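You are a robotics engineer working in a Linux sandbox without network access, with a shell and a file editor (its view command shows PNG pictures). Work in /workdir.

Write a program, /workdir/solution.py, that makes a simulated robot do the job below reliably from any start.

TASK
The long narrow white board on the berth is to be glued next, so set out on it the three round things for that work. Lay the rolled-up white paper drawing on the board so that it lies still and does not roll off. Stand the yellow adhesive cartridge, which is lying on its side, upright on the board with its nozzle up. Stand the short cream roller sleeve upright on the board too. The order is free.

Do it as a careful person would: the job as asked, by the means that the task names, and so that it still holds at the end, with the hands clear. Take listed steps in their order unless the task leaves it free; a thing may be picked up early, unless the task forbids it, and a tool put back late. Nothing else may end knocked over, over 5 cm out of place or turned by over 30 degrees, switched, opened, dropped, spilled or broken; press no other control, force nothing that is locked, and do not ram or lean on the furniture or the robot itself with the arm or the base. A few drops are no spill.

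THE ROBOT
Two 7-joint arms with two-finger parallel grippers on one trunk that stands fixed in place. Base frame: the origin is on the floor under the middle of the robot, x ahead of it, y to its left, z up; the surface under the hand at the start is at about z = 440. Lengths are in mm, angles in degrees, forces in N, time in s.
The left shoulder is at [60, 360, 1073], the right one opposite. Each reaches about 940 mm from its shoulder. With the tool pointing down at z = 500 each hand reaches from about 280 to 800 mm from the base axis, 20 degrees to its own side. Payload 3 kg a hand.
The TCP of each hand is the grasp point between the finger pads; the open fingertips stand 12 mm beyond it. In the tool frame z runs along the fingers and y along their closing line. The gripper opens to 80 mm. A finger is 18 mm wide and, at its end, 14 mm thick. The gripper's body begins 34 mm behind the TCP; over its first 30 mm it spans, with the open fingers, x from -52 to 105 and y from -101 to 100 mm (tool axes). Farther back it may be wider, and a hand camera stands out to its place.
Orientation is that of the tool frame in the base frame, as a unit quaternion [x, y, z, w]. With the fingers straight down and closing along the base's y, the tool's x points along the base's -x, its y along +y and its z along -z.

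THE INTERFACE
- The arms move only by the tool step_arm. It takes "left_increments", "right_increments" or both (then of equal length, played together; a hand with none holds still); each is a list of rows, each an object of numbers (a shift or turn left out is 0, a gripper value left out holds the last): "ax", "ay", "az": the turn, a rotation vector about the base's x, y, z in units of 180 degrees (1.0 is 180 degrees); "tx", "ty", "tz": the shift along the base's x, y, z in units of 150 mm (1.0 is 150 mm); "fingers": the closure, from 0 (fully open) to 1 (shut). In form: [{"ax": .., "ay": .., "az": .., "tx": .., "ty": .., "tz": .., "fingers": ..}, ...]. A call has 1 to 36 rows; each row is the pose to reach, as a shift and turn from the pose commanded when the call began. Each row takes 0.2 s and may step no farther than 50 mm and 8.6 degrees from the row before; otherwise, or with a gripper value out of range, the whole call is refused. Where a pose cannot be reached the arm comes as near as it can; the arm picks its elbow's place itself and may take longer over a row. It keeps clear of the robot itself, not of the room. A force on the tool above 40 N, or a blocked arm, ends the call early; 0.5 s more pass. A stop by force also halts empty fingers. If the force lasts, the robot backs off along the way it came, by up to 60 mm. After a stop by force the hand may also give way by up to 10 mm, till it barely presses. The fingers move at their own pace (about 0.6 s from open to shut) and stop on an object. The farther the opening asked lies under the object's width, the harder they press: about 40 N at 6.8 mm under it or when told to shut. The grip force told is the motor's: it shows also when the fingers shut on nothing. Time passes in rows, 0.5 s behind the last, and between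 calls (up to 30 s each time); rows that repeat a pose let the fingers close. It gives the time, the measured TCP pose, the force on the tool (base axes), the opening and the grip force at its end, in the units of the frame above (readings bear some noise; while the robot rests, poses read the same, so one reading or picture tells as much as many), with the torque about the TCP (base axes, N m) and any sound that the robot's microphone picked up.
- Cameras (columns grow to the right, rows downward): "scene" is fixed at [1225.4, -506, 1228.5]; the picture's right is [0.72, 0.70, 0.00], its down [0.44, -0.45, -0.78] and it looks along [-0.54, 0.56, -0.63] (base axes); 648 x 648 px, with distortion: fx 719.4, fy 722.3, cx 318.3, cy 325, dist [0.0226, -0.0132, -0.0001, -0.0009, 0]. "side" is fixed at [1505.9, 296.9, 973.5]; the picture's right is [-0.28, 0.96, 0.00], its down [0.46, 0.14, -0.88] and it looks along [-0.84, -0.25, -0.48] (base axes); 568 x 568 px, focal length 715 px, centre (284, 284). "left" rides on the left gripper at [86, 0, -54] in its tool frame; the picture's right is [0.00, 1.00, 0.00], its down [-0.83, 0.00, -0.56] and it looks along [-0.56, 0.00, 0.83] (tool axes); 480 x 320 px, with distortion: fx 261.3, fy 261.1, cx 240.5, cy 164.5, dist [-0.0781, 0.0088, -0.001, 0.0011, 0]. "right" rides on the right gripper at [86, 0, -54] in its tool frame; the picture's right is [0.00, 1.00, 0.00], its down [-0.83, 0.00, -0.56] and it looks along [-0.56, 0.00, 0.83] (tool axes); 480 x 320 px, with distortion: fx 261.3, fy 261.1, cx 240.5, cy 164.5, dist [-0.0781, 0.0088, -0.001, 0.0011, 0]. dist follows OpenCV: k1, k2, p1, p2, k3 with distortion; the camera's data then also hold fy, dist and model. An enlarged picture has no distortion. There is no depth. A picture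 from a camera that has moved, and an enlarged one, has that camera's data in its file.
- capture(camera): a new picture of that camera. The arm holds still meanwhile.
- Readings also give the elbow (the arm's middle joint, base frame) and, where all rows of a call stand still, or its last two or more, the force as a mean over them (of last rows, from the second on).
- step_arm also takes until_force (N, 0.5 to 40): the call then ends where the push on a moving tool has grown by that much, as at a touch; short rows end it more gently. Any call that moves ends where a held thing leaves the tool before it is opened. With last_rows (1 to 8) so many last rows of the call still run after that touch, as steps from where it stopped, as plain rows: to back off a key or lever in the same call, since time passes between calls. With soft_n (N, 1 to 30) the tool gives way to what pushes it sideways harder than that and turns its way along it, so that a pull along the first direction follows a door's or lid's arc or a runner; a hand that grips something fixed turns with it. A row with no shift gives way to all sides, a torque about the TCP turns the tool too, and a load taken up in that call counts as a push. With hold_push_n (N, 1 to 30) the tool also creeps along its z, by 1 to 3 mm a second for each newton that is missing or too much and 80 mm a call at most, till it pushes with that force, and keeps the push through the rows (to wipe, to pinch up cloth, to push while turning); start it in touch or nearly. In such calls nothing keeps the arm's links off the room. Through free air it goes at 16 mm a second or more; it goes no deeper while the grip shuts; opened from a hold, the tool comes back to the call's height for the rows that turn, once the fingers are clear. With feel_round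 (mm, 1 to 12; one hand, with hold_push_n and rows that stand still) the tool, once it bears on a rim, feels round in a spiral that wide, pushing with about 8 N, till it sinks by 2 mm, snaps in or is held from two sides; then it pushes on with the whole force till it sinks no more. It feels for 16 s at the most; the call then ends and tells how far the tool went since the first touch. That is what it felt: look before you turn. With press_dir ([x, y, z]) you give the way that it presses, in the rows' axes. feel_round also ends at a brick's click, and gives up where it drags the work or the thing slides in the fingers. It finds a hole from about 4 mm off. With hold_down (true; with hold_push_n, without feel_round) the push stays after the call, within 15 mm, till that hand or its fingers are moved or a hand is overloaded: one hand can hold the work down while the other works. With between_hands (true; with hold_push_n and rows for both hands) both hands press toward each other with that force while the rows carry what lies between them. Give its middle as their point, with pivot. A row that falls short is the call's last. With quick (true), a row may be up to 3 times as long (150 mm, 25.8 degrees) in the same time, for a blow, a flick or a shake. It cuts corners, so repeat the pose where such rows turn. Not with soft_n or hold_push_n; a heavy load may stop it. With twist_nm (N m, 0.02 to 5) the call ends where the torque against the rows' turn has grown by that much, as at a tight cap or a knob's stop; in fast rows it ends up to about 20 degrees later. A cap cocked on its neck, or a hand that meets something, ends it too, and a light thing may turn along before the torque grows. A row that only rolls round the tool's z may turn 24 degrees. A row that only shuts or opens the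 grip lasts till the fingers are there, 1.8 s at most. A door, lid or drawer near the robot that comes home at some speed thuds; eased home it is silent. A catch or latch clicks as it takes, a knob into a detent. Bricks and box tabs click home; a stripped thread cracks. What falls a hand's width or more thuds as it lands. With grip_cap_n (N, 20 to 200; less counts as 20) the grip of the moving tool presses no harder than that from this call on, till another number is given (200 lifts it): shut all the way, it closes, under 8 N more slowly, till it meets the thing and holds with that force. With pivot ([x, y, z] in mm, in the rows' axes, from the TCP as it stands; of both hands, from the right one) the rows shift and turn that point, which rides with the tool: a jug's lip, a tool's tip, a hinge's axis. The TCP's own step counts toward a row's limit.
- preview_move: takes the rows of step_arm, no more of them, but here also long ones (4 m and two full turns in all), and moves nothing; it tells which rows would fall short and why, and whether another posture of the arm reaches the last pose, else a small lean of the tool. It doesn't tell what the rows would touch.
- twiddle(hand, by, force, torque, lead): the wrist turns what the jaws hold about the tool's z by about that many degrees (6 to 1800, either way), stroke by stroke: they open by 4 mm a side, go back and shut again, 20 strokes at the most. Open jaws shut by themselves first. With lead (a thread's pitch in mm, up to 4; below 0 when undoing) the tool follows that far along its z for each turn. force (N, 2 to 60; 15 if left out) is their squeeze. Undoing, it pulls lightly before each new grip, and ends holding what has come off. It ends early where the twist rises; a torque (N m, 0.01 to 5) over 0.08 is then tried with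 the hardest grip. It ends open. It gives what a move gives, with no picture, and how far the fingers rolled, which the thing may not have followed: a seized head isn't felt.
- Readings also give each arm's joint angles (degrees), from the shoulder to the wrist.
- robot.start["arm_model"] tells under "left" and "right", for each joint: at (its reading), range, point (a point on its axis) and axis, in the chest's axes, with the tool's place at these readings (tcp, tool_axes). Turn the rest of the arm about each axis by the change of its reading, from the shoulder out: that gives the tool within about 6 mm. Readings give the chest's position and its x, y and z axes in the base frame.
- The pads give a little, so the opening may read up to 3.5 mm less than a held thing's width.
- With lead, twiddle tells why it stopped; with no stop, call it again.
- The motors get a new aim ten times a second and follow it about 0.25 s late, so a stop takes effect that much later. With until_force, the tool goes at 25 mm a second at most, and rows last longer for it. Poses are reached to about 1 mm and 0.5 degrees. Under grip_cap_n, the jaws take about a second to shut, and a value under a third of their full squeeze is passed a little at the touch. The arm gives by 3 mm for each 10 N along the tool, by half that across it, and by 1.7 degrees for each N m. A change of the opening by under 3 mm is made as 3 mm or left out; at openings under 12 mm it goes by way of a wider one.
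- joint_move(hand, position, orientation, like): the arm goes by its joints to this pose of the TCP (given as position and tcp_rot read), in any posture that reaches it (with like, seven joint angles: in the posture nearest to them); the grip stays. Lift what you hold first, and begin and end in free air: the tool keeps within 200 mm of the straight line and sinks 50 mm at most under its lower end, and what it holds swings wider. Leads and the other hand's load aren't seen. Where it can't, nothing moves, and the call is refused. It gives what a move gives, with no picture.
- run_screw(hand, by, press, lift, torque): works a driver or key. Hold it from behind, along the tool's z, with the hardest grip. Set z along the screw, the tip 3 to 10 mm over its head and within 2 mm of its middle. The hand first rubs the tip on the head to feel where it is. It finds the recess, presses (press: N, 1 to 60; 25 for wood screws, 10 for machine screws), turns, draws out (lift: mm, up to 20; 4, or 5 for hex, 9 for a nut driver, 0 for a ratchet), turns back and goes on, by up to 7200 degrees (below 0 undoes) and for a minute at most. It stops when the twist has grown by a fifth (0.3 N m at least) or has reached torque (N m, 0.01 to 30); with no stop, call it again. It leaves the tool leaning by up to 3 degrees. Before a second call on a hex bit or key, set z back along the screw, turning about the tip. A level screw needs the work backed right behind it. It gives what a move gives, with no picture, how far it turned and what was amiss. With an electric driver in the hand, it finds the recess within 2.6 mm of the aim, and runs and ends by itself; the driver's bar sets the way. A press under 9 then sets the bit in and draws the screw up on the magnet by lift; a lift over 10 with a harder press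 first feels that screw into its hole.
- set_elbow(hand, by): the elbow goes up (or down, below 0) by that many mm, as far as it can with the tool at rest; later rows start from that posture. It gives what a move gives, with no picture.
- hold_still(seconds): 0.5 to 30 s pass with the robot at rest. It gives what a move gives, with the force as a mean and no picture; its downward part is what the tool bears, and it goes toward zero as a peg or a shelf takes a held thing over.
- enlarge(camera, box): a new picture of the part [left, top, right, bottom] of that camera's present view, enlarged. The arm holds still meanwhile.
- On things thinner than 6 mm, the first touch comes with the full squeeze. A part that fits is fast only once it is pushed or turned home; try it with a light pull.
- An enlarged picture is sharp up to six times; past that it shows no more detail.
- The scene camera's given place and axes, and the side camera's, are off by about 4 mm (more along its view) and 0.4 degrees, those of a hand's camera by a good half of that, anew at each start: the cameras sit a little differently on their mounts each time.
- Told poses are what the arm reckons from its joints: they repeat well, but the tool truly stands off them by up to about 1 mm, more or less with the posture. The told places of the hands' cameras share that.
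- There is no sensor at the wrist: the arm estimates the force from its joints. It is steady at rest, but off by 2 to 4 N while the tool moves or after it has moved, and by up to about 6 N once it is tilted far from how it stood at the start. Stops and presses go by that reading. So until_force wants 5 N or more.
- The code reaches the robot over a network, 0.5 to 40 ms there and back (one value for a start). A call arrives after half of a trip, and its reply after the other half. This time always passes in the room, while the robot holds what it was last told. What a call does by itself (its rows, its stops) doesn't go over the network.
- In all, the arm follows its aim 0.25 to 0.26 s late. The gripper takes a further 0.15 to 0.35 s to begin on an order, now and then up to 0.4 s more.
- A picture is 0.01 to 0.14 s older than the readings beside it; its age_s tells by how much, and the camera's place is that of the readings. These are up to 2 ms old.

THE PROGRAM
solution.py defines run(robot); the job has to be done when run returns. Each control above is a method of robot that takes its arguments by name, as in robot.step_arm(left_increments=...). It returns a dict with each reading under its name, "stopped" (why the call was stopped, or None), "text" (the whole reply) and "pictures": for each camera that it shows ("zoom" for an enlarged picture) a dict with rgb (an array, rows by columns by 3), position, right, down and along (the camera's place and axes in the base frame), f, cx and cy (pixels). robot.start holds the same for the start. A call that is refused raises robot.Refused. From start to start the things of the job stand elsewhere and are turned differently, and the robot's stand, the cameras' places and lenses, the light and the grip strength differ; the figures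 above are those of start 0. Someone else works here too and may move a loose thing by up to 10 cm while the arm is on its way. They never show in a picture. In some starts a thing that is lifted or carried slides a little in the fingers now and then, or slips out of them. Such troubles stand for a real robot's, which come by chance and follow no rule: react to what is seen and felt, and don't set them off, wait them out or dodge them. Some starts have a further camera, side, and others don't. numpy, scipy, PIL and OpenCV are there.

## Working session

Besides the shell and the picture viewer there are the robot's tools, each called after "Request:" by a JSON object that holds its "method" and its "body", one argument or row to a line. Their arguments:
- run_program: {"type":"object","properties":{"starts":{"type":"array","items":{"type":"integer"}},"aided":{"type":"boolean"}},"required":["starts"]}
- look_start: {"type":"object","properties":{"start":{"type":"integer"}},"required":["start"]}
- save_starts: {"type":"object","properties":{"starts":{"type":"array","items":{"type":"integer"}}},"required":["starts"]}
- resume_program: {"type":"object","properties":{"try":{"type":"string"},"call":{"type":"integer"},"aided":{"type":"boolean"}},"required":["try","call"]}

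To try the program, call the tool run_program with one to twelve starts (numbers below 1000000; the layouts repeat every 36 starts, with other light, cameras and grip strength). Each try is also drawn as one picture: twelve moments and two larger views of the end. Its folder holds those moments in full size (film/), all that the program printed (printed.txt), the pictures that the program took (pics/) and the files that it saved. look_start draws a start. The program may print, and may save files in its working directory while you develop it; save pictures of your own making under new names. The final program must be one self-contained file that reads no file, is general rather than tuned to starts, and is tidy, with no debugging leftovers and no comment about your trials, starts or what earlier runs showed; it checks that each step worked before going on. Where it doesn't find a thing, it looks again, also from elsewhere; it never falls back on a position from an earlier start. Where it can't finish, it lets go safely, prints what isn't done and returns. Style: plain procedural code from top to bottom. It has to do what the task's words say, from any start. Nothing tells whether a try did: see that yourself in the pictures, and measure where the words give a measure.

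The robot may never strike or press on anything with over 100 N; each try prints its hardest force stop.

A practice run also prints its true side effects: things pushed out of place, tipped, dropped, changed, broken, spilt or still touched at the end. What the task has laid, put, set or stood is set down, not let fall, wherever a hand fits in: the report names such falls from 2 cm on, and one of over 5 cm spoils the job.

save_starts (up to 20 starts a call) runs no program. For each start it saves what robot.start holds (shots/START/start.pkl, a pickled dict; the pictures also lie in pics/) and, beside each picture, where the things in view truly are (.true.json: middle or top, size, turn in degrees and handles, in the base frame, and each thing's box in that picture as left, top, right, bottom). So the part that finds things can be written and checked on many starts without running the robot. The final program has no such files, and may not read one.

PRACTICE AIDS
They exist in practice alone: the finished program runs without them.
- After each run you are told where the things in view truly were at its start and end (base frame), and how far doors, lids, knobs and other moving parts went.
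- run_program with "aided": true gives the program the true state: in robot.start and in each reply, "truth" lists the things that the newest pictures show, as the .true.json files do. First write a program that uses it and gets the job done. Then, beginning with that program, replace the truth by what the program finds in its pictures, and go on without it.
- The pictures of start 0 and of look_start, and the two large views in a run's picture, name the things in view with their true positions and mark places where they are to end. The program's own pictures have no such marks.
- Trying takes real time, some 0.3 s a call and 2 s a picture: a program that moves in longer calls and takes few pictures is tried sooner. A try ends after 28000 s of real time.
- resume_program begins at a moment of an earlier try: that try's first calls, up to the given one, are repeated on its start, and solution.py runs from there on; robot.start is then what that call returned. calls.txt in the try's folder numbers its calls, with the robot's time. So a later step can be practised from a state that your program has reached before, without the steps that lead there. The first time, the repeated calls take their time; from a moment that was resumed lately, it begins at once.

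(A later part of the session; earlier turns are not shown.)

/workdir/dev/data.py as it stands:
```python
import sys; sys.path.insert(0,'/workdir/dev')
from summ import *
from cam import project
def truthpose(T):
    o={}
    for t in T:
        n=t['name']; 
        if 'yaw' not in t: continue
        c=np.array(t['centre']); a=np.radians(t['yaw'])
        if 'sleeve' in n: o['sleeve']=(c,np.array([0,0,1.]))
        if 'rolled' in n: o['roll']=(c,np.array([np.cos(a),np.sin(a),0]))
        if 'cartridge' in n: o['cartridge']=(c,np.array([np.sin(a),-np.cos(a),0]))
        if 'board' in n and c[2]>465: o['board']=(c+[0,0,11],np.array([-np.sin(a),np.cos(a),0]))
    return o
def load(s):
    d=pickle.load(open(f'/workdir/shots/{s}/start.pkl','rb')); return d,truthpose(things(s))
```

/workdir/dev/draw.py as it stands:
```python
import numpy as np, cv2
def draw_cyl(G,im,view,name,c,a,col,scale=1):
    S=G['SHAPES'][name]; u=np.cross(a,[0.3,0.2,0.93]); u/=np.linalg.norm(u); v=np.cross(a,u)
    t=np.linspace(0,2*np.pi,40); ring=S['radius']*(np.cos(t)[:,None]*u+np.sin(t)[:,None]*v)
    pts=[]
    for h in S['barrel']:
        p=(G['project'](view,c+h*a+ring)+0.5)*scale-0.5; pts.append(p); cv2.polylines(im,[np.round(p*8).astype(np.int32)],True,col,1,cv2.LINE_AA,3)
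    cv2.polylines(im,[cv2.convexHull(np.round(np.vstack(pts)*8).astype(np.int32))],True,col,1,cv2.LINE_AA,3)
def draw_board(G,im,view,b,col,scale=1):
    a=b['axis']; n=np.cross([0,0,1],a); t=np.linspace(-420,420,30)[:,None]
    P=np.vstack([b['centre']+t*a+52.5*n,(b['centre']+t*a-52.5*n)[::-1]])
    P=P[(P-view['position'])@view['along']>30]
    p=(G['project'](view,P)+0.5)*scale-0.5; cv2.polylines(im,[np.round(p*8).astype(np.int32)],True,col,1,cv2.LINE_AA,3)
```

```bash
cd /workdir && sed -n '/grasps roll/,$p' runs/040_start419/printed.txt | grep -v "locate sleeve\|locate cart" | cut -c1-200
```

```text
[150|563] grasps roll []
[150|565]  route l [370, 330, 1000] cost 0.35 top 1000
[162|587]  send l 18 [370, 330, 1000] z [-0.2, -0.0, -1.0] e0 q [18, -31, -13, 157, -5, 65, 10] w 69.1 g 0 F [1, -2, -1] 
[162|592]  route r [439, -219, 617] cost 0.26 top 950
[168|605]  send r 19 [439, -219, 617] z [0.1, -0.3, -0.9] e0 q [44, 51, -19, 134, -40, 6, -30] w 54.2 g 0 F [-2, 3, 0] 
[168|606] locate roll [41] roll_ [451, -258, 459] ax[-0.98, -0.2, -0.03] m0.71 
[171|611]  send r 7 [452, -233, 543] z [-0.0, -0.4, -0.9] e0 q [36, 63, -15, 122, -39, 8, -34] w 54.2 g 0 F [-2, 2, 0] 
[171|613] locate roll [42] roll_ [451, -260, 467] ax[-0.97, -0.2, -0.11] m0.72 
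[173|619]  send r 9 [451, -256, 506] z [0.1, -0.3, -0.9] e1 q [42, 72, -21, 119, -39, -3, -28] w 54.2 g 0 F [-2, 1, 0] 
[176|629]  send r 11 [450, -256, 488] z [0.1, -0.3, -0.9] e9 q [42, 76, -21, 116, -38, -3, -28] w 54.2 g 0 F [-1, 1, 1] stopped in row 9 (right hand): the force on the tool changed by as much as was a
[177|634]  send r 2 [451, -257, 486] z [0.1, -0.3, -0.9] e1 q [42, 76, -21, 116, -38, -3, -28] w 54.2 g 0 F [-2, 0, 2] 
[179|646]  send r 10 [447, -228, 484] z [0.1, -0.3, -0.9] e3 q [43, 75, -19, 115, -38, 0, -28] w 53.9 g 0 F [1, 0, 8] 
[180|651]  send r 2 [446, -230, 496] z [0.1, -0.3, -0.9] e4 q [44, 73, -20, 117, -38, -1, -27] w 54.2 g 0 F [-2, 2, -2] 
[182|658]  send r 6 [451, -255, 506] z [0.1, -0.3, -0.9] e1 q [43, 73, -22, 119, -39, -3, -28] w 54.2 g 0 F [-2, 2, 0] 
[184|666]  send r 11 [451, -256, 479] z [0.1, -0.3, -0.9] e1 q [42, 77, -21, 115, -38, -3, -28] w 54.2 g 0 F [-1, 2, 1] 
[190|684]  send r 24 [438, -188, 479] z [0.1, -0.3, -0.9] e0 q [45, 75, -16, 112, -36, 4, -26] w 54.2 g 0 F [-2, 0, 0] 
[192|691]  send r 8 [438, -188, 539] z [0.1, -0.3, -0.9] e0 q [46, 65, -17, 122, -38, 5, -27] w 54.2 g 0 F [-2, 2, 0] 
[193|695]  send r 4 [432, -164, 604] z [0.1, -0.3, -0.9] e1 q [46, 52, -15, 129, -38, 10, -28] w 54.2 g 0 F [-1, 1, -1] 
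[193|695] nudged
[195|710] locate roll [43, 44, 45, 46] roll_ [422, -174, 456] ax[-0.98, -0.19, -0.0] m0.75 
[195|713]  route r [420, -140, 950] cost 0.24 top 950
[205|735]  send r 15 [420, -139, 950] z [-0.2, -0.0, -1.0] e1 q [38, -6, -8, 143, 6, 53, 26] w 54.2 g 0 F [-1, 0, -1] 
[205|735] grasps roll []
[205|738]  route r [432, -221, 607] cost 0.24 top 950
[210|750]  send r 14 [432, -222, 607] z [-0.1, 0.3, -0.9] e1 q [26, 50, -3, 128, 97, 22, 6] w 54.2 g 0 F [-1, 1, 1] 
[210|753] locate roll [47] roll_ [414, -176, 457] ax[-0.98, -0.2, 0.01] m0.77 
[212|757]  send r 6 [420, -200, 542] z [-0.1, 0.3, -0.9] e1 q [27, 62, -1, 119, 104, 21, 1] w 54.2 g 0 F [-2, 1, 2] 
[212|758] locate roll [48] roll_ [414, -176, 456] ax[-0.98, -0.2, 0.0] m0.79 
[215|764]  send r 11 [415, -180, 494] z [-0.1, 0.3, -0.9] e1 q [28, 70, 0, 111, 107, 20, 0] w 54.2 g 0 F [-1, 0, 1] 
[217|768]  send r 11 [415, -180, 484] z [-0.1, 0.3, -0.9] e16 q [28, 72, 0, 109, 109, 20, -2] w 54.2 g 0 F [-2, 0, 2] stopped in row 6 (right hand): the force on the tool changed by as much as was ask
[218|770]  send r 2 [415, -180, 484] z [-0.1, 0.3, -0.9] e2 q [28, 72, 0, 109, 109, 20, -2] w 54.2 g 0 F [-2, -1, 6] 
[220|776]  send r 10 [420, -206, 479] z [-0.1, 0.3, -0.9] e1 q [26, 72, -2, 109, 107, 22, -3] w 54.2 g 0 F [-1, 0, 6] 
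[221|779]  send r 2 [420, -206, 491] z [-0.1, 0.3, -0.9] e3 q [26, 70, -1, 111, 107, 22, -3] w 54.2 g 0 F [-1, 0, 0] 
[223|783]  send r 6 [415, -179, 494] z [-0.1, 0.3, -0.9] e1 q [28, 70, 0, 110, 108, 20, -2] w 54.2 g 0 F [-1, 0, 1] 
[225|787]  send r 11 [415, -179, 486] z [-0.1, 0.3, -0.9] e17 q [28, 72, 0, 109, 108, 20, -2] w 54.2 g 0 F [-1, 2, 2] stopped in row 6 (right hand): the force on the tool changed by as much as was ask
[226|789]  send r 2 [415, -179, 485] z [-0.1, 0.3, -0.9] e2 q [28, 72, 0, 109, 108, 20, -2] w 53.9 g 0 F [-2, 2, 7] 
[228|795]  send r 10 [421, -206, 483] z [-0.1, 0.3, -0.9] e3 q [26, 72, -1, 110, 106, 22, -3] w 53.9 g 0 F [-3, 0, 14] 
[229|796]  send r 2 [420, -205, 492] z [-0.1, 0.3, -0.9] e5 q [26, 70, -1, 111, 106, 22, -3] w 54.2 g 0 F [-1, 1, -2] 
[231|800]  send r 6 [415, -180, 495] z [-0.1, 0.3, -0.9] e1 q [28, 70, 0, 111, 108, 20, -2] w 54.2 g 0 F [-1, 0, 0] 
[234|805]  send r 11 [414, -179, 468] z [-0.1, 0.3, -0.9] e1 q [28, 74, 0, 106, 108, 20, -2] w 54.2 g 0 F [-1, 0, 2] 
[239|822]  send r 24 [428, -248, 469] z [-0.1, 0.3, -0.9] e0 q [23, 74, -4, 108, 104, 24, -5] w 54.2 g 0 F [-2, 2, 1] 
[241|825]  send r 8 [428, -248, 529] z [-0.1, 0.3, -0.9] e0 q [24, 64, -4, 118, 102, 24, -3] w 54.2 g 0 F [0, 0, -1] 
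[242|827]  send r 4 [433, -271, 594] z [-0.1, 0.3, -0.9] e1 q [22, 52, -6, 128, 96, 25, 1] w 54.2 g 0 F [-2, 0, -1] 
[242|827] nudged
[244|837] locate roll [49, 50, 51, 52] roll_ [437, -273, 456] ax[-0.94, -0.33, 0.0] m0.76 
[244|840]  route r [420, -140, 950] cost 0.27 top 950
[253|851]  send r 14 [420, -141, 950] z [-0.2, -0.0, -1.0] e1 q [38, -6, -9, 143, 6, 54, 26] w 54.2 g 0 F [-1, 1, 0] 
[253|851] grasps roll []
[253|852]  route r [421, -227, 607] cost 0.28 top 950
[260|861]  send r 20 [421, -226, 607] z [0.1, -0.3, -0.9] e1 q [54, 56, -26, 137, -35, -4, -37] w 54.2 g 0 F [-1, 1, 0] 
[260|863] locate roll [53] roll_ [445, -270, 457] ax[-0.95, -0.33, 0.01] m0.80 
[262|866]  send r 6 [437, -247, 541] z [0.1, -0.3, -0.9] e1 q [49, 68, -24, 127, -34, -7, -38] w 54.2 g 0 F [-2, 2, 1] 
[262|867] locate roll [54] roll_ [444, -270, 456] ax[-0.95, -0.32, -0.0] m0.75 
[264|871]  send r 10 [443, -266, 496] z [0.1, -0.3, -0.9] e1 q [48, 77, -25, 120, -32, -10, -37] w 54.2 g 0 F [-3, 1, 0] 
[266|876]  send r 11 [442, -266, 484] z [0.1, -0.3, -0.9] e15 q [48, 79, -24, 119, -32, -10, -37] w 54.2 g 0 F [-2, 1, 1] stopped in row 7 (right hand): the force on the tool changed by as much as was
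[267|879]  send r 2 [443, -266, 484] z [0.1, -0.3, -0.9] e2 q [48, 79, -24, 118, -32, -10, -37] w 54.2 g 0 F [-3, 0, 6] 
[270|889]  send r 10 [434, -240, 479] z [0.1, -0.3, -0.9] e1 q [50, 79, -23, 118, -30, -8, -35] w 54.2 g 0 F [-3, 0, 7] 
[271|892]  send r 2 [434, -242, 490] z [0.1, -0.3, -0.9] e3 q [50, 77, -23, 120, -31, -8, -35] w 54.2 g 0 F [-2, 1, -2] 
[272|895]  send r 6 [443, -266, 496] z [0.1, -0.3, -0.9] e1 q [47, 77, -24, 120, -33, -10, -37] w 54.2 g 0 F [-2, 2, 0] 
[274|900]  send r 11 [443, -266, 486] z [0.1, -0.3, -0.9] e17 q [47, 78, -24, 119, -32, -9, -37] w 54.2 g 0 F [-2, 1, 2] stopped in row 6 (right hand): the force on the tool changed by as much as was 
[275|904]  send r 2 [443, -267, 485] z [0.1, -0.3, -0.9] e2 q [47, 78, -24, 119, -32, -10, -37] w 54.2 g 0 F [-2, 1, 6] 
[278|914]  send r 10 [433, -240, 483] z [0.1, -0.3, -0.9] e4 q [50, 78, -23, 118, -31, -8, -35] w 54.2 g 0 F [-5, 1, 12] 
[278|918]  send r 2 [434, -242, 493] z [0.1, -0.3, -0.9] e5 q [50, 76, -23, 120, -32, -8, -36] w 54.2 g 0 F [-2, 1, -1] 
[280|921]  send r 6 [442, -266, 494] z [0.1, -0.3, -0.9] e1 q [48, 77, -25, 120, -32, -10, -37] w 54.2 g 0 F [-2, 2, 0] 
[283|929]  send r 11 [442, -266, 469] z [0.1, -0.3, -0.9] e1 q [47, 81, -24, 116, -31, -10, -36] w 54.2 g 0 F [-2, 0, 1] 
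[288|944]  send r 24 [419, -200, 470] z [0.1, -0.3, -0.9] e1 q [53, 79, -20, 116, -29, -5, -33] w 54.2 g 0 F [-1, -2, 0] 
[290|949]  send r 8 [419, -200, 530] z [0.1, -0.3, -0.9] e1 q [54, 69, -22, 125, -31, -5, -34] w 54.2 g 0 F [0, 1, -1] 
[292|954]  send r 4 [411, -177, 595] z [0.1, -0.3, -0.9] e1 q [56, 56, -22, 134, -32, 0, -34] w 54.2 g 0 F [-1, 0, -1] 
[292|954] nudged
[294|967] BOARD board_ [654, 181, 484] ax[1.0, 0.07, 0.0] m0.60
[294|968] locate roll [55, 56, 57, 58] roll_ [414, -179, 456] ax[-0.95, -0.31, -0.0] m0.75 
[294|972] grasps roll [('l', 2.73, [60, 0, 2], [0.0, 0.0, -1.0], [0.9, 0.3, 0.0]), ('l', 3.52, [-60, 0, 2], [0.0, 0.0, -1.0], [-0.9, -0.3, -0.0])]
[294|974]  route r [420, -140, 950] cost 0.27 top 950
[307|996]  send r 16 [420, -140, 951] z [-0.2, 0.0, -1.0] e1 q [48, -6, -19, 143, 5, 53, 26] w 54.2 g 0 F [-2, 0, -1] 
[308|1001]  route l [356, -198, 588] cost 0.51 top 1000
[314|1010]  send l 15 [364, 170, 785] z [-0.1, 0.0, -1.0] e1 q [34, 12, -1, 159, 1, 14, -72] w 54.2 g 0 F [1, 0, 1] 
[317|1017]  send l 14 [356, -198, 589] z [0.0, -0.0, -1.0] e1 q [55, 67, 6, 91, -15, 23, -90] w 54.2 g 0 F [2, 0, 2] 
[317|1019] locate roll [59] roll_ [406, -182, 456] ax[-0.96, -0.29, -0.0] m0.67 
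[319|1023]  send l 6 [350, -200, 518] z [-0.0, -0.0, -1.0] e1 q [57, 79, 6, 79, -14, 22, -92] w 54.2 g 0 F [1, 0, 2] 
[319|1024] locate roll [60] roll_ [406, -182, 456] ax[-0.95, -0.3, 0.0] m0.61 
[322|1030]  send l 12 [348, -200, 458] z [0.0, 0.0, -1.0] e0 q [58, 91, 5, 65, -14, 24, -92] w 54.2 g 0 F [2, 0, 1] 
[325|1035]  send l 3 [348, -200, 458] z [0.0, 0.0, -1.0] e0 q [58, 91, 5, 65, -14, 24, -92] w 30.1 g 20 F [2, -1, 1] 
[326|1039]  send l 6 [348, -200, 498] z [0.0, 0.0, -1.0] e0 q [57, 83, 5, 76, -15, 22, -91] w 30.1 g 20 F [1, -1, -1] 
[326|1039] placings [(2.48, 94, [-0.0, 0.2, -1.0], [1.0, 0.1, 0.0]), (9.55, 64, [-0.0, -0.0, -1.0], [-1.0, -0.1, 0.0])]
[326|1041]  route l [690, 161, 542] cost 0.49 top 548
[334|1061]  send l 24 [689, 161, 542] z [-0.0, 0.2, -1.0] e0 q [16, 80, 3, 70, -22, 36, -141] w 30.1 g 20 F [3, -1, 0] 
[336|1071]  send l 3 [690, 160, 520] z [-0.0, 0.2, -1.0] e1 q [16, 85, 3, 65, -22, 36, -141] w 30.1 g 20 F [2, 0, 0] 
[338|1078]  send l 13 [690, 161, 502] z [-0.0, 0.2, -1.0] e14 q [16, 89, 4, 60, -22, 37, -142] w 30.1 g 20 F [0, 0, 2] stopped in row 9 (left hand): the force on the tool changed by as much as was ask
[340|1081]  send l 3 [690, 161, 502] z [-0.0, 0.2, -1.0] e0 q [16, 89, 4, 60, -22, 37, -142] w 37.2 g 0 F [0, 0, 1] 
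[341|1083]  send l 3 [690, 161, 502] z [-0.0, 0.2, -1.0] e0 q [16, 89, 4, 60, -22, 37, -142] w 54.2 g 0 F [0, 0, 1] 
[343|1087]  send l 6 [690, 149, 570] z [-0.0, 0.2, -1.0] e2 q [16, 76, 4, 74, -23, 37, -140] w 54.2 g 0 F [1, -1, -1] 
[345|1098] locate roll [63, 64, 65, 66] roll_ [751, 168, 500] ax[-0.98, -0.19, 0.0] m0.62 
[345|1099] grasps cartridge []
[345|1099] nudged
[350|1114] locate roll [67, 68, 69, 70] roll_ [751, 167, 500] ax[-1.0, -0.09, -0.0] m0.64 
[350|1116] grasps cartridge []
[350|1116] nudged
[356|1131] locate roll [71, 72, 73, 74] roll_ [751, 167, 500] ax[-1.0, -0.09, -0.0] m0.62 
[356|1132] grasps cartridge []
[356|1132] nudged
[361|1147] locate roll [75, 76, 77, 78] roll_ [751, 167, 500] ax[-0.98, -0.18, -0.0] m0.59 
[361|1149] grasps cartridge []
[361|1149] nudged
[366|1165] locate roll [79, 80, 81, 82] roll_ [751, 167, 500] ax[-0.99, -0.13, -0.0] m0.63 
[366|1166] grasps cartridge []
[366|1166] nudged
[372|1182] locate roll [83, 84, 85, 86] roll_ [751, 168, 500] ax[-0.98, -0.19, 0.0] m0.62 
[372|1183] grasps cartridge []
[372|1183] nudged
[377|1198] locate roll [87, 88, 89, 90] roll_ [751, 168, 500] ax[-0.98, -0.19, 0.0] m0.62 
[377|1200] grasps cartridge []
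[377|1200] nudged
[382|1216] locate roll [91, 92, 93, 94] roll_ [751, 168, 500] ax[-1.0, -0.09, -0.0] m0.64 
[382|1219] grasps cartridge []
[382|1219] nudged
[389|1240] locate roll [95, 96, 97, 98] roll_ [751, 167, 500] ax[-0.99, -0.13, -0.0] m0.65 
[389|1243]  route l [370, 330, 1000] cost 0.41 top 1000
[398|1260]  send l 13 [528, 187, 847] z [-0.1, 0.1, -1.0] e1 q [24, 17, -4, 132, 0, 39, -68] w 54.2 g 0 F [3, 0, 0] 
[401|1267]  send l 13 [370, 330, 1001] z [-0.2, -0.0, -1.0] e1 q [12, -31, -8, 158, -3, 65, 8] w 54.2 g 0 F [2, -3, 1] 
[403|1281] locate roll [99, 100, 101, 102] roll_ [753, 164, 500] ax[-1.0, -0.08, -0.0] m0.65 
All three are set out.
                                                                                                                                                                                                        
```

```bash
cd /workdir && sed -n '1,/grasps roll/p' runs/040_start419/printed.txt | grep -v " route\| send" | cut -c1-200; grep "locate cart\|locate sleeve" runs/040_start419/printed.txt | tail -32 | grep cart | cut -c1-200
```

```text
[9|47] BOARD board_ [645, 185, 484] ax[1.0, 0.07, -0.0] m0.59
[9|48] locate roll [0, 1, 2, 3, 4, 5] roll_ [450, -270, 457] ax[-0.99, -0.15, 0.01] m0.71 
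[9|49] locate sleeve [0, 1, 2, 3, 4, 5] sleeve^ [698, -220, 490] ax[0.0, 0.0, 1.0] m0.84 
[9|50] locate cartridge [0, 1, 2, 3, 4, 5] cartridge_ [490, 22, 466] ax[-0.95, 0.31, 0.02] m0.59 
[9|50] stock True board_ [645, 185, 484] ax[1.0, 0.07, -0.0] m0.59
[9|51] cord [[434, -488, 443], [602, -39, 443], [586, 198, 606]] {}
[27|109] BOARD board_ [645, 185, 484] ax[1.0, 0.07, -0.0] m0.62
[27|113] locate roll [2, 3, 6, 7, 8, 9] roll_ [447, -271, 456] ax[-0.99, -0.16, -0.0] m0.74 
[27|116] locate sleeve [2, 3, 6, 7, 8, 9] sleeve^ [697, -221, 490] ax[0.0, 0.0, 1.0] m0.87 
[27|122] locate cartridge [2, 3, 6, 7, 8, 9] cartridge_ [489, 16, 464] ax[-0.94, 0.33, 0.0] m0.68 
[27|122] stock True board_ [645, 185, 484] ax[1.0, 0.07, -0.0] m0.62
[27|127] BOARD board_ [654, 182, 484] ax[1.0, 0.07, -0.0] m0.68
[27|131] locate roll [2, 3, 6, 7, 8, 9] roll_ [449, -266, 466] ax[-0.98, -0.18, -0.09] m0.78 
[27|132] locate sleeve [2, 3, 6, 7, 8, 9] sleeve^ [698, -220, 490] ax[0.0, 0.0, 1.0] m0.92 
[27|135] locate cartridge [2, 3, 6, 7, 8, 9] cartridge_ [489, 16, 464] ax[-0.94, 0.33, -0.0] m0.79 
[27|135] stock True board_ [654, 182, 484] ax[1.0, 0.07, -0.0] m0.68
[27|137] cord [[437, -496, 443], [608, -47, 443], [585, 194, 599]] {'scene': [2, -4, -9], 'side': [3, -3, -9]}
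[27|148] grasps sleeve [('r', 0.82, [0, 0, 32], [-0.0, 0.0, -1.0], [-1.0, 0.0, 0.0]), ('r', 0.84, [0, 0, 32], [-0.0, -0.0, -1.0], [-0.9, -0.5, 0.0])]
[52|212] locate sleeve [10] sleeve^ [698, -220, 490] ax[0.0, 0.0, 1.0] m0.84 
[54|219] locate sleeve [11] sleeve^ [698, -219, 490] ax[0.0, 0.0, 1.0] m0.87 
[62|246] placings [(0.83, -326, [-0.0, 0.0, -1.0], [-1.0, 0.0, 0.0]), (0.87, -326, [-0.0, 0.0, -1.0], [-0.9, 0.5, 0.0])]
[82|346] locate roll [14, 15, 16, 17] roll_ [451, -268, 460] ax[-0.99, -0.09, -0.04] m0.61 
[82|347] locate sleeve [14, 15, 16, 17] sleeve^ [329, 182, 534] ax[0.0, 0.0, 1.0] m0.81 
[82|348] locate cartridge [14, 15, 16, 17] cartridge_ [488, 17, 465] ax[-0.95, 0.3, -0.01] m0.82 
[82|350] grasps cartridge [('l', 1.72, [-25, 0, 2], [0.0, -0.0, -1.0], [-1.0, 0.3, -0.0]), ('r', 1.79, [-25, 0, 2], [0.0, -0.0, -1.0], [-1.0, 0.3, -0.0])]
[102|401] locate cartridge [18] cartridge_ [492, 18, 464] ax[-0.95, 0.32, -0.0] m0.84 
[104|407] locate cartridge [19] cartridge_ [492, 18, 464] ax[-0.95, 0.32, -0.0] m0.80 
[111|431] hold [20] m0.59 [-25.6, 0.0, 2.3] ang 89.1
[111|431] placings [(0.99, -386, [-0.5, 0.9, 0.0], [0.0, -0.0, 1.0]), (2.05, -386, [-0.9, 0.5, 0.0], [0.0, -0.0, 1.0])]
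[118|452] hold [21] m0.67 [-25.7, 0.0, 2.5] ang 90.0
[123|468] hold [24] m0.70 [-25.8, 0.0, 2.6] ang 90.1
[130|488] BOARD board_ [705, 179, 484] ax[1.0, 0.07, 0.0] m0.70
[130|489] locate roll [25, 26, 27, 28] roll_ [448, -267, 467] ax[-0.98, -0.19, -0.1] m0.71 
[130|490] locate sleeve [25, 26, 27, 28] sleeve^ [324, 182, 534] ax[0.0, 0.0, 1.0] m0.70 
[130|490] locate cartridge [25, 26, 27, 28] None kept
[130|491] grasps cartridge []
[136|511] locate roll [29, 30, 31, 32] roll_ [449, -267, 467] ax[-0.98, -0.19, -0.11] m0.71 
[136|511] locate sleeve [29, 30, 31, 32] sleeve^ [325, 182, 534] ax[0.0, 0.0, 1.0] m0.72 
[136|512] locate cartridge [29, 30, 31, 32] None kept
[136|513] grasps cartridge []
[144|535] locate roll [33, 34, 35, 36] roll_ [449, -267, 467] ax[-0.98, -0.19, -0.1] m0.71 
[144|536] locate sleeve [33, 34, 35, 36] sleeve^ [325, 182, 534] ax[0.0, 0.0, 1.0] m0.70 
[144|536] locate cartridge [33, 34, 35, 36] None kept
[144|538] grasps cartridge []
[150|560] locate roll [37, 38, 39, 40] roll_ [448, -267, 467] ax[-0.98, -0.19, -0.1] m0.71 
[150|562] locate sleeve [37, 38, 39, 40] sleeve^ [324, 182, 534] ax[0.0, 0.0, 1.0] m0.69 
[150|563] locate cartridge [37, 38, 39, 40] None kept
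[150|563] grasps roll []
[136|512] locate cartridge [29, 30, 31, 32] None kept
[144|536] locate cartridge [33, 34, 35, 36] None kept
[150|563] locate cartridge [37, 38, 39, 40] None kept
[195|712] locate cartridge [43, 44, 45, 46] cartridge_ [86, 248, 464] ax[0.84, -0.54, -0.0] m0.70 
[244|838] locate cartridge [49, 50, 51, 52] cartridge_ [82, 243, 464] ax[0.88, -0.47, 0.0] m0.71 
[294|971] locate cartridge [55, 56, 57, 58] cartridge_ [82, 242, 464] ax[0.88, -0.47, -0.0] m0.71 
[345|1099] locate cartridge [63, 64, 65, 66] cartridge_ [201, 219, 508] ax[-0.7, 0.72, 0.0] m0.60 
[350|1116] locate cartridge [67, 68, 69, 70] cartridge_ [202, 219, 508] ax[-0.69, 0.72, 0.0] m0.61 
[356|1132] locate cartridge [71, 72, 73, 74] cartridge_ [201, 218, 507] ax[-0.7, 0.72, -0.0] m0.59 
[361|1149] locate cartridge [75, 76, 77, 78] cartridge_ [202, 220, 507] ax[-0.69, 0.72, -0.0] m0.61 
[366|1166] locate cartridge [79, 80, 81, 82] cartridge_ [202, 219, 507] ax[-0.69, 0.72, -0.0] m0.60 
[372|1183] locate cartridge [83, 84, 85, 86] cartridge_ [202, 220, 507] ax[-0.69, 0.72, -0.0] m0.61 
[377|1200] locate cartridge [87, 88, 89, 90] cartridge_ [202, 220, 508] ax[-0.69, 0.72, 0.0] m0.61 
[382|1219] locate cartridge [91, 92, 93, 94] cartridge_ [202, 220, 508] ax[-0.69, 0.72, 0.0] m0.60 
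[389|1242] locate cartridge [95, 96, 97, 98] cartridge_ [202, 220, 508] ax[-0.69, 0.72, 0.0] m0.61 
[403|1284] locate cartridge [99, 100, 101, 102] cartridge^ [268, 150, 600] ax[0.0, 0.0, 1.0] m0.64 
```

View /workdir/runs/040_start419/film.png

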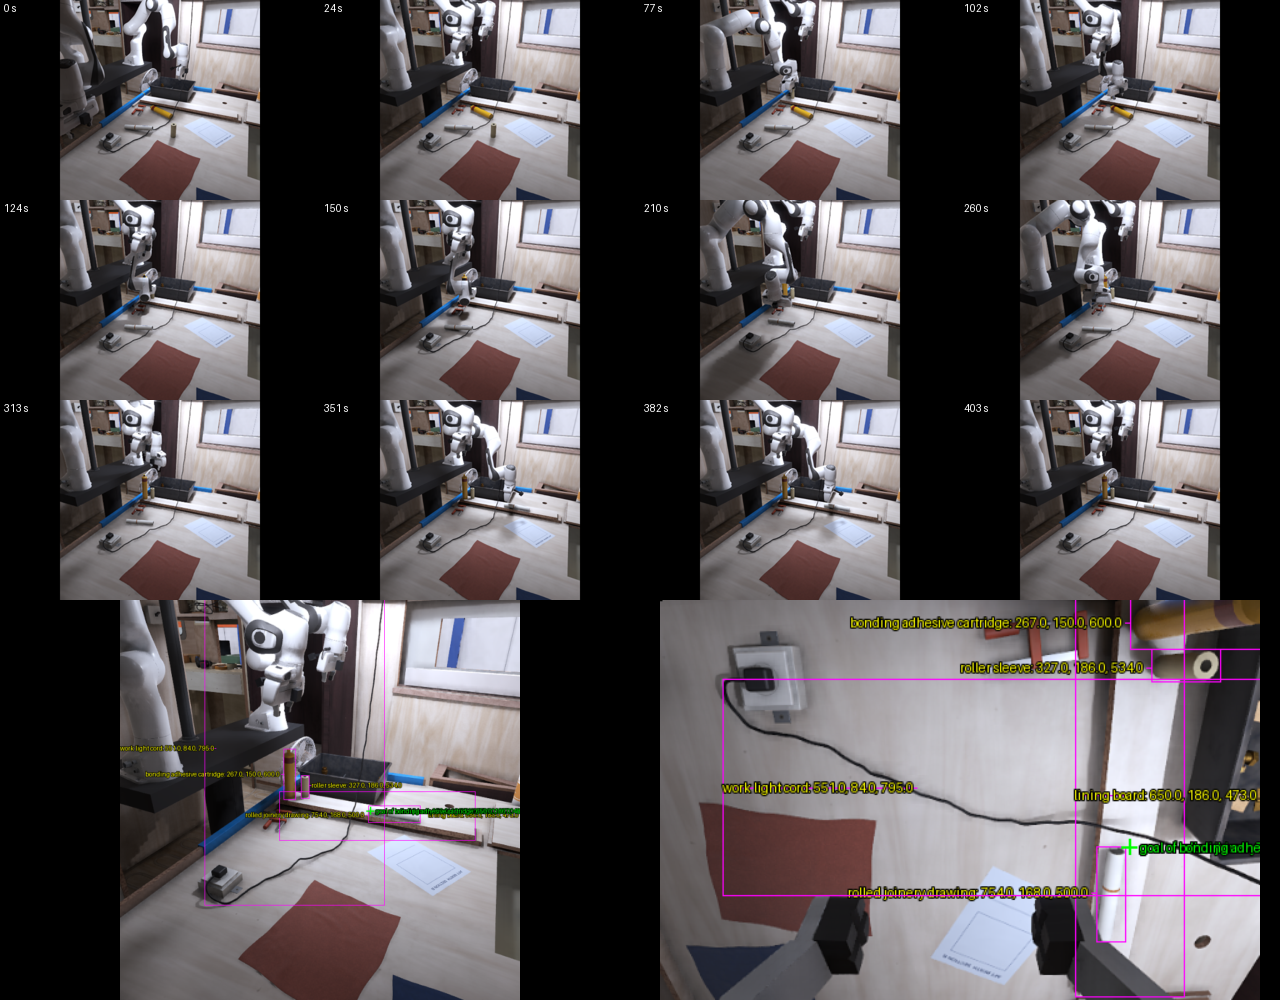

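```bash
cd /workdir && for f in runs/0[234]*/printed.txt; do awk -v f=$f '/grasps/{g=1} g&&/BOARD/{print f,$0}' $f; done | cut -c1-150; python3 dev/lg.py 040_start419:25,26,27,28,63,64,65,66,99,100,101,102
```

```text
runs/022_start108/printed.txt [299|934] BOARD board_ [648, 189, 484] ax[1.0, 0.06, 0.0] m0.65
runs/040_start419/printed.txt [130|488] BOARD board_ [705, 179, 484] ax[1.0, 0.07, 0.0] m0.70
runs/040_start419/printed.txt [294|967] BOARD board_ [654, 181, 484] ax[1.0, 0.07, 0.0] m0.60
```

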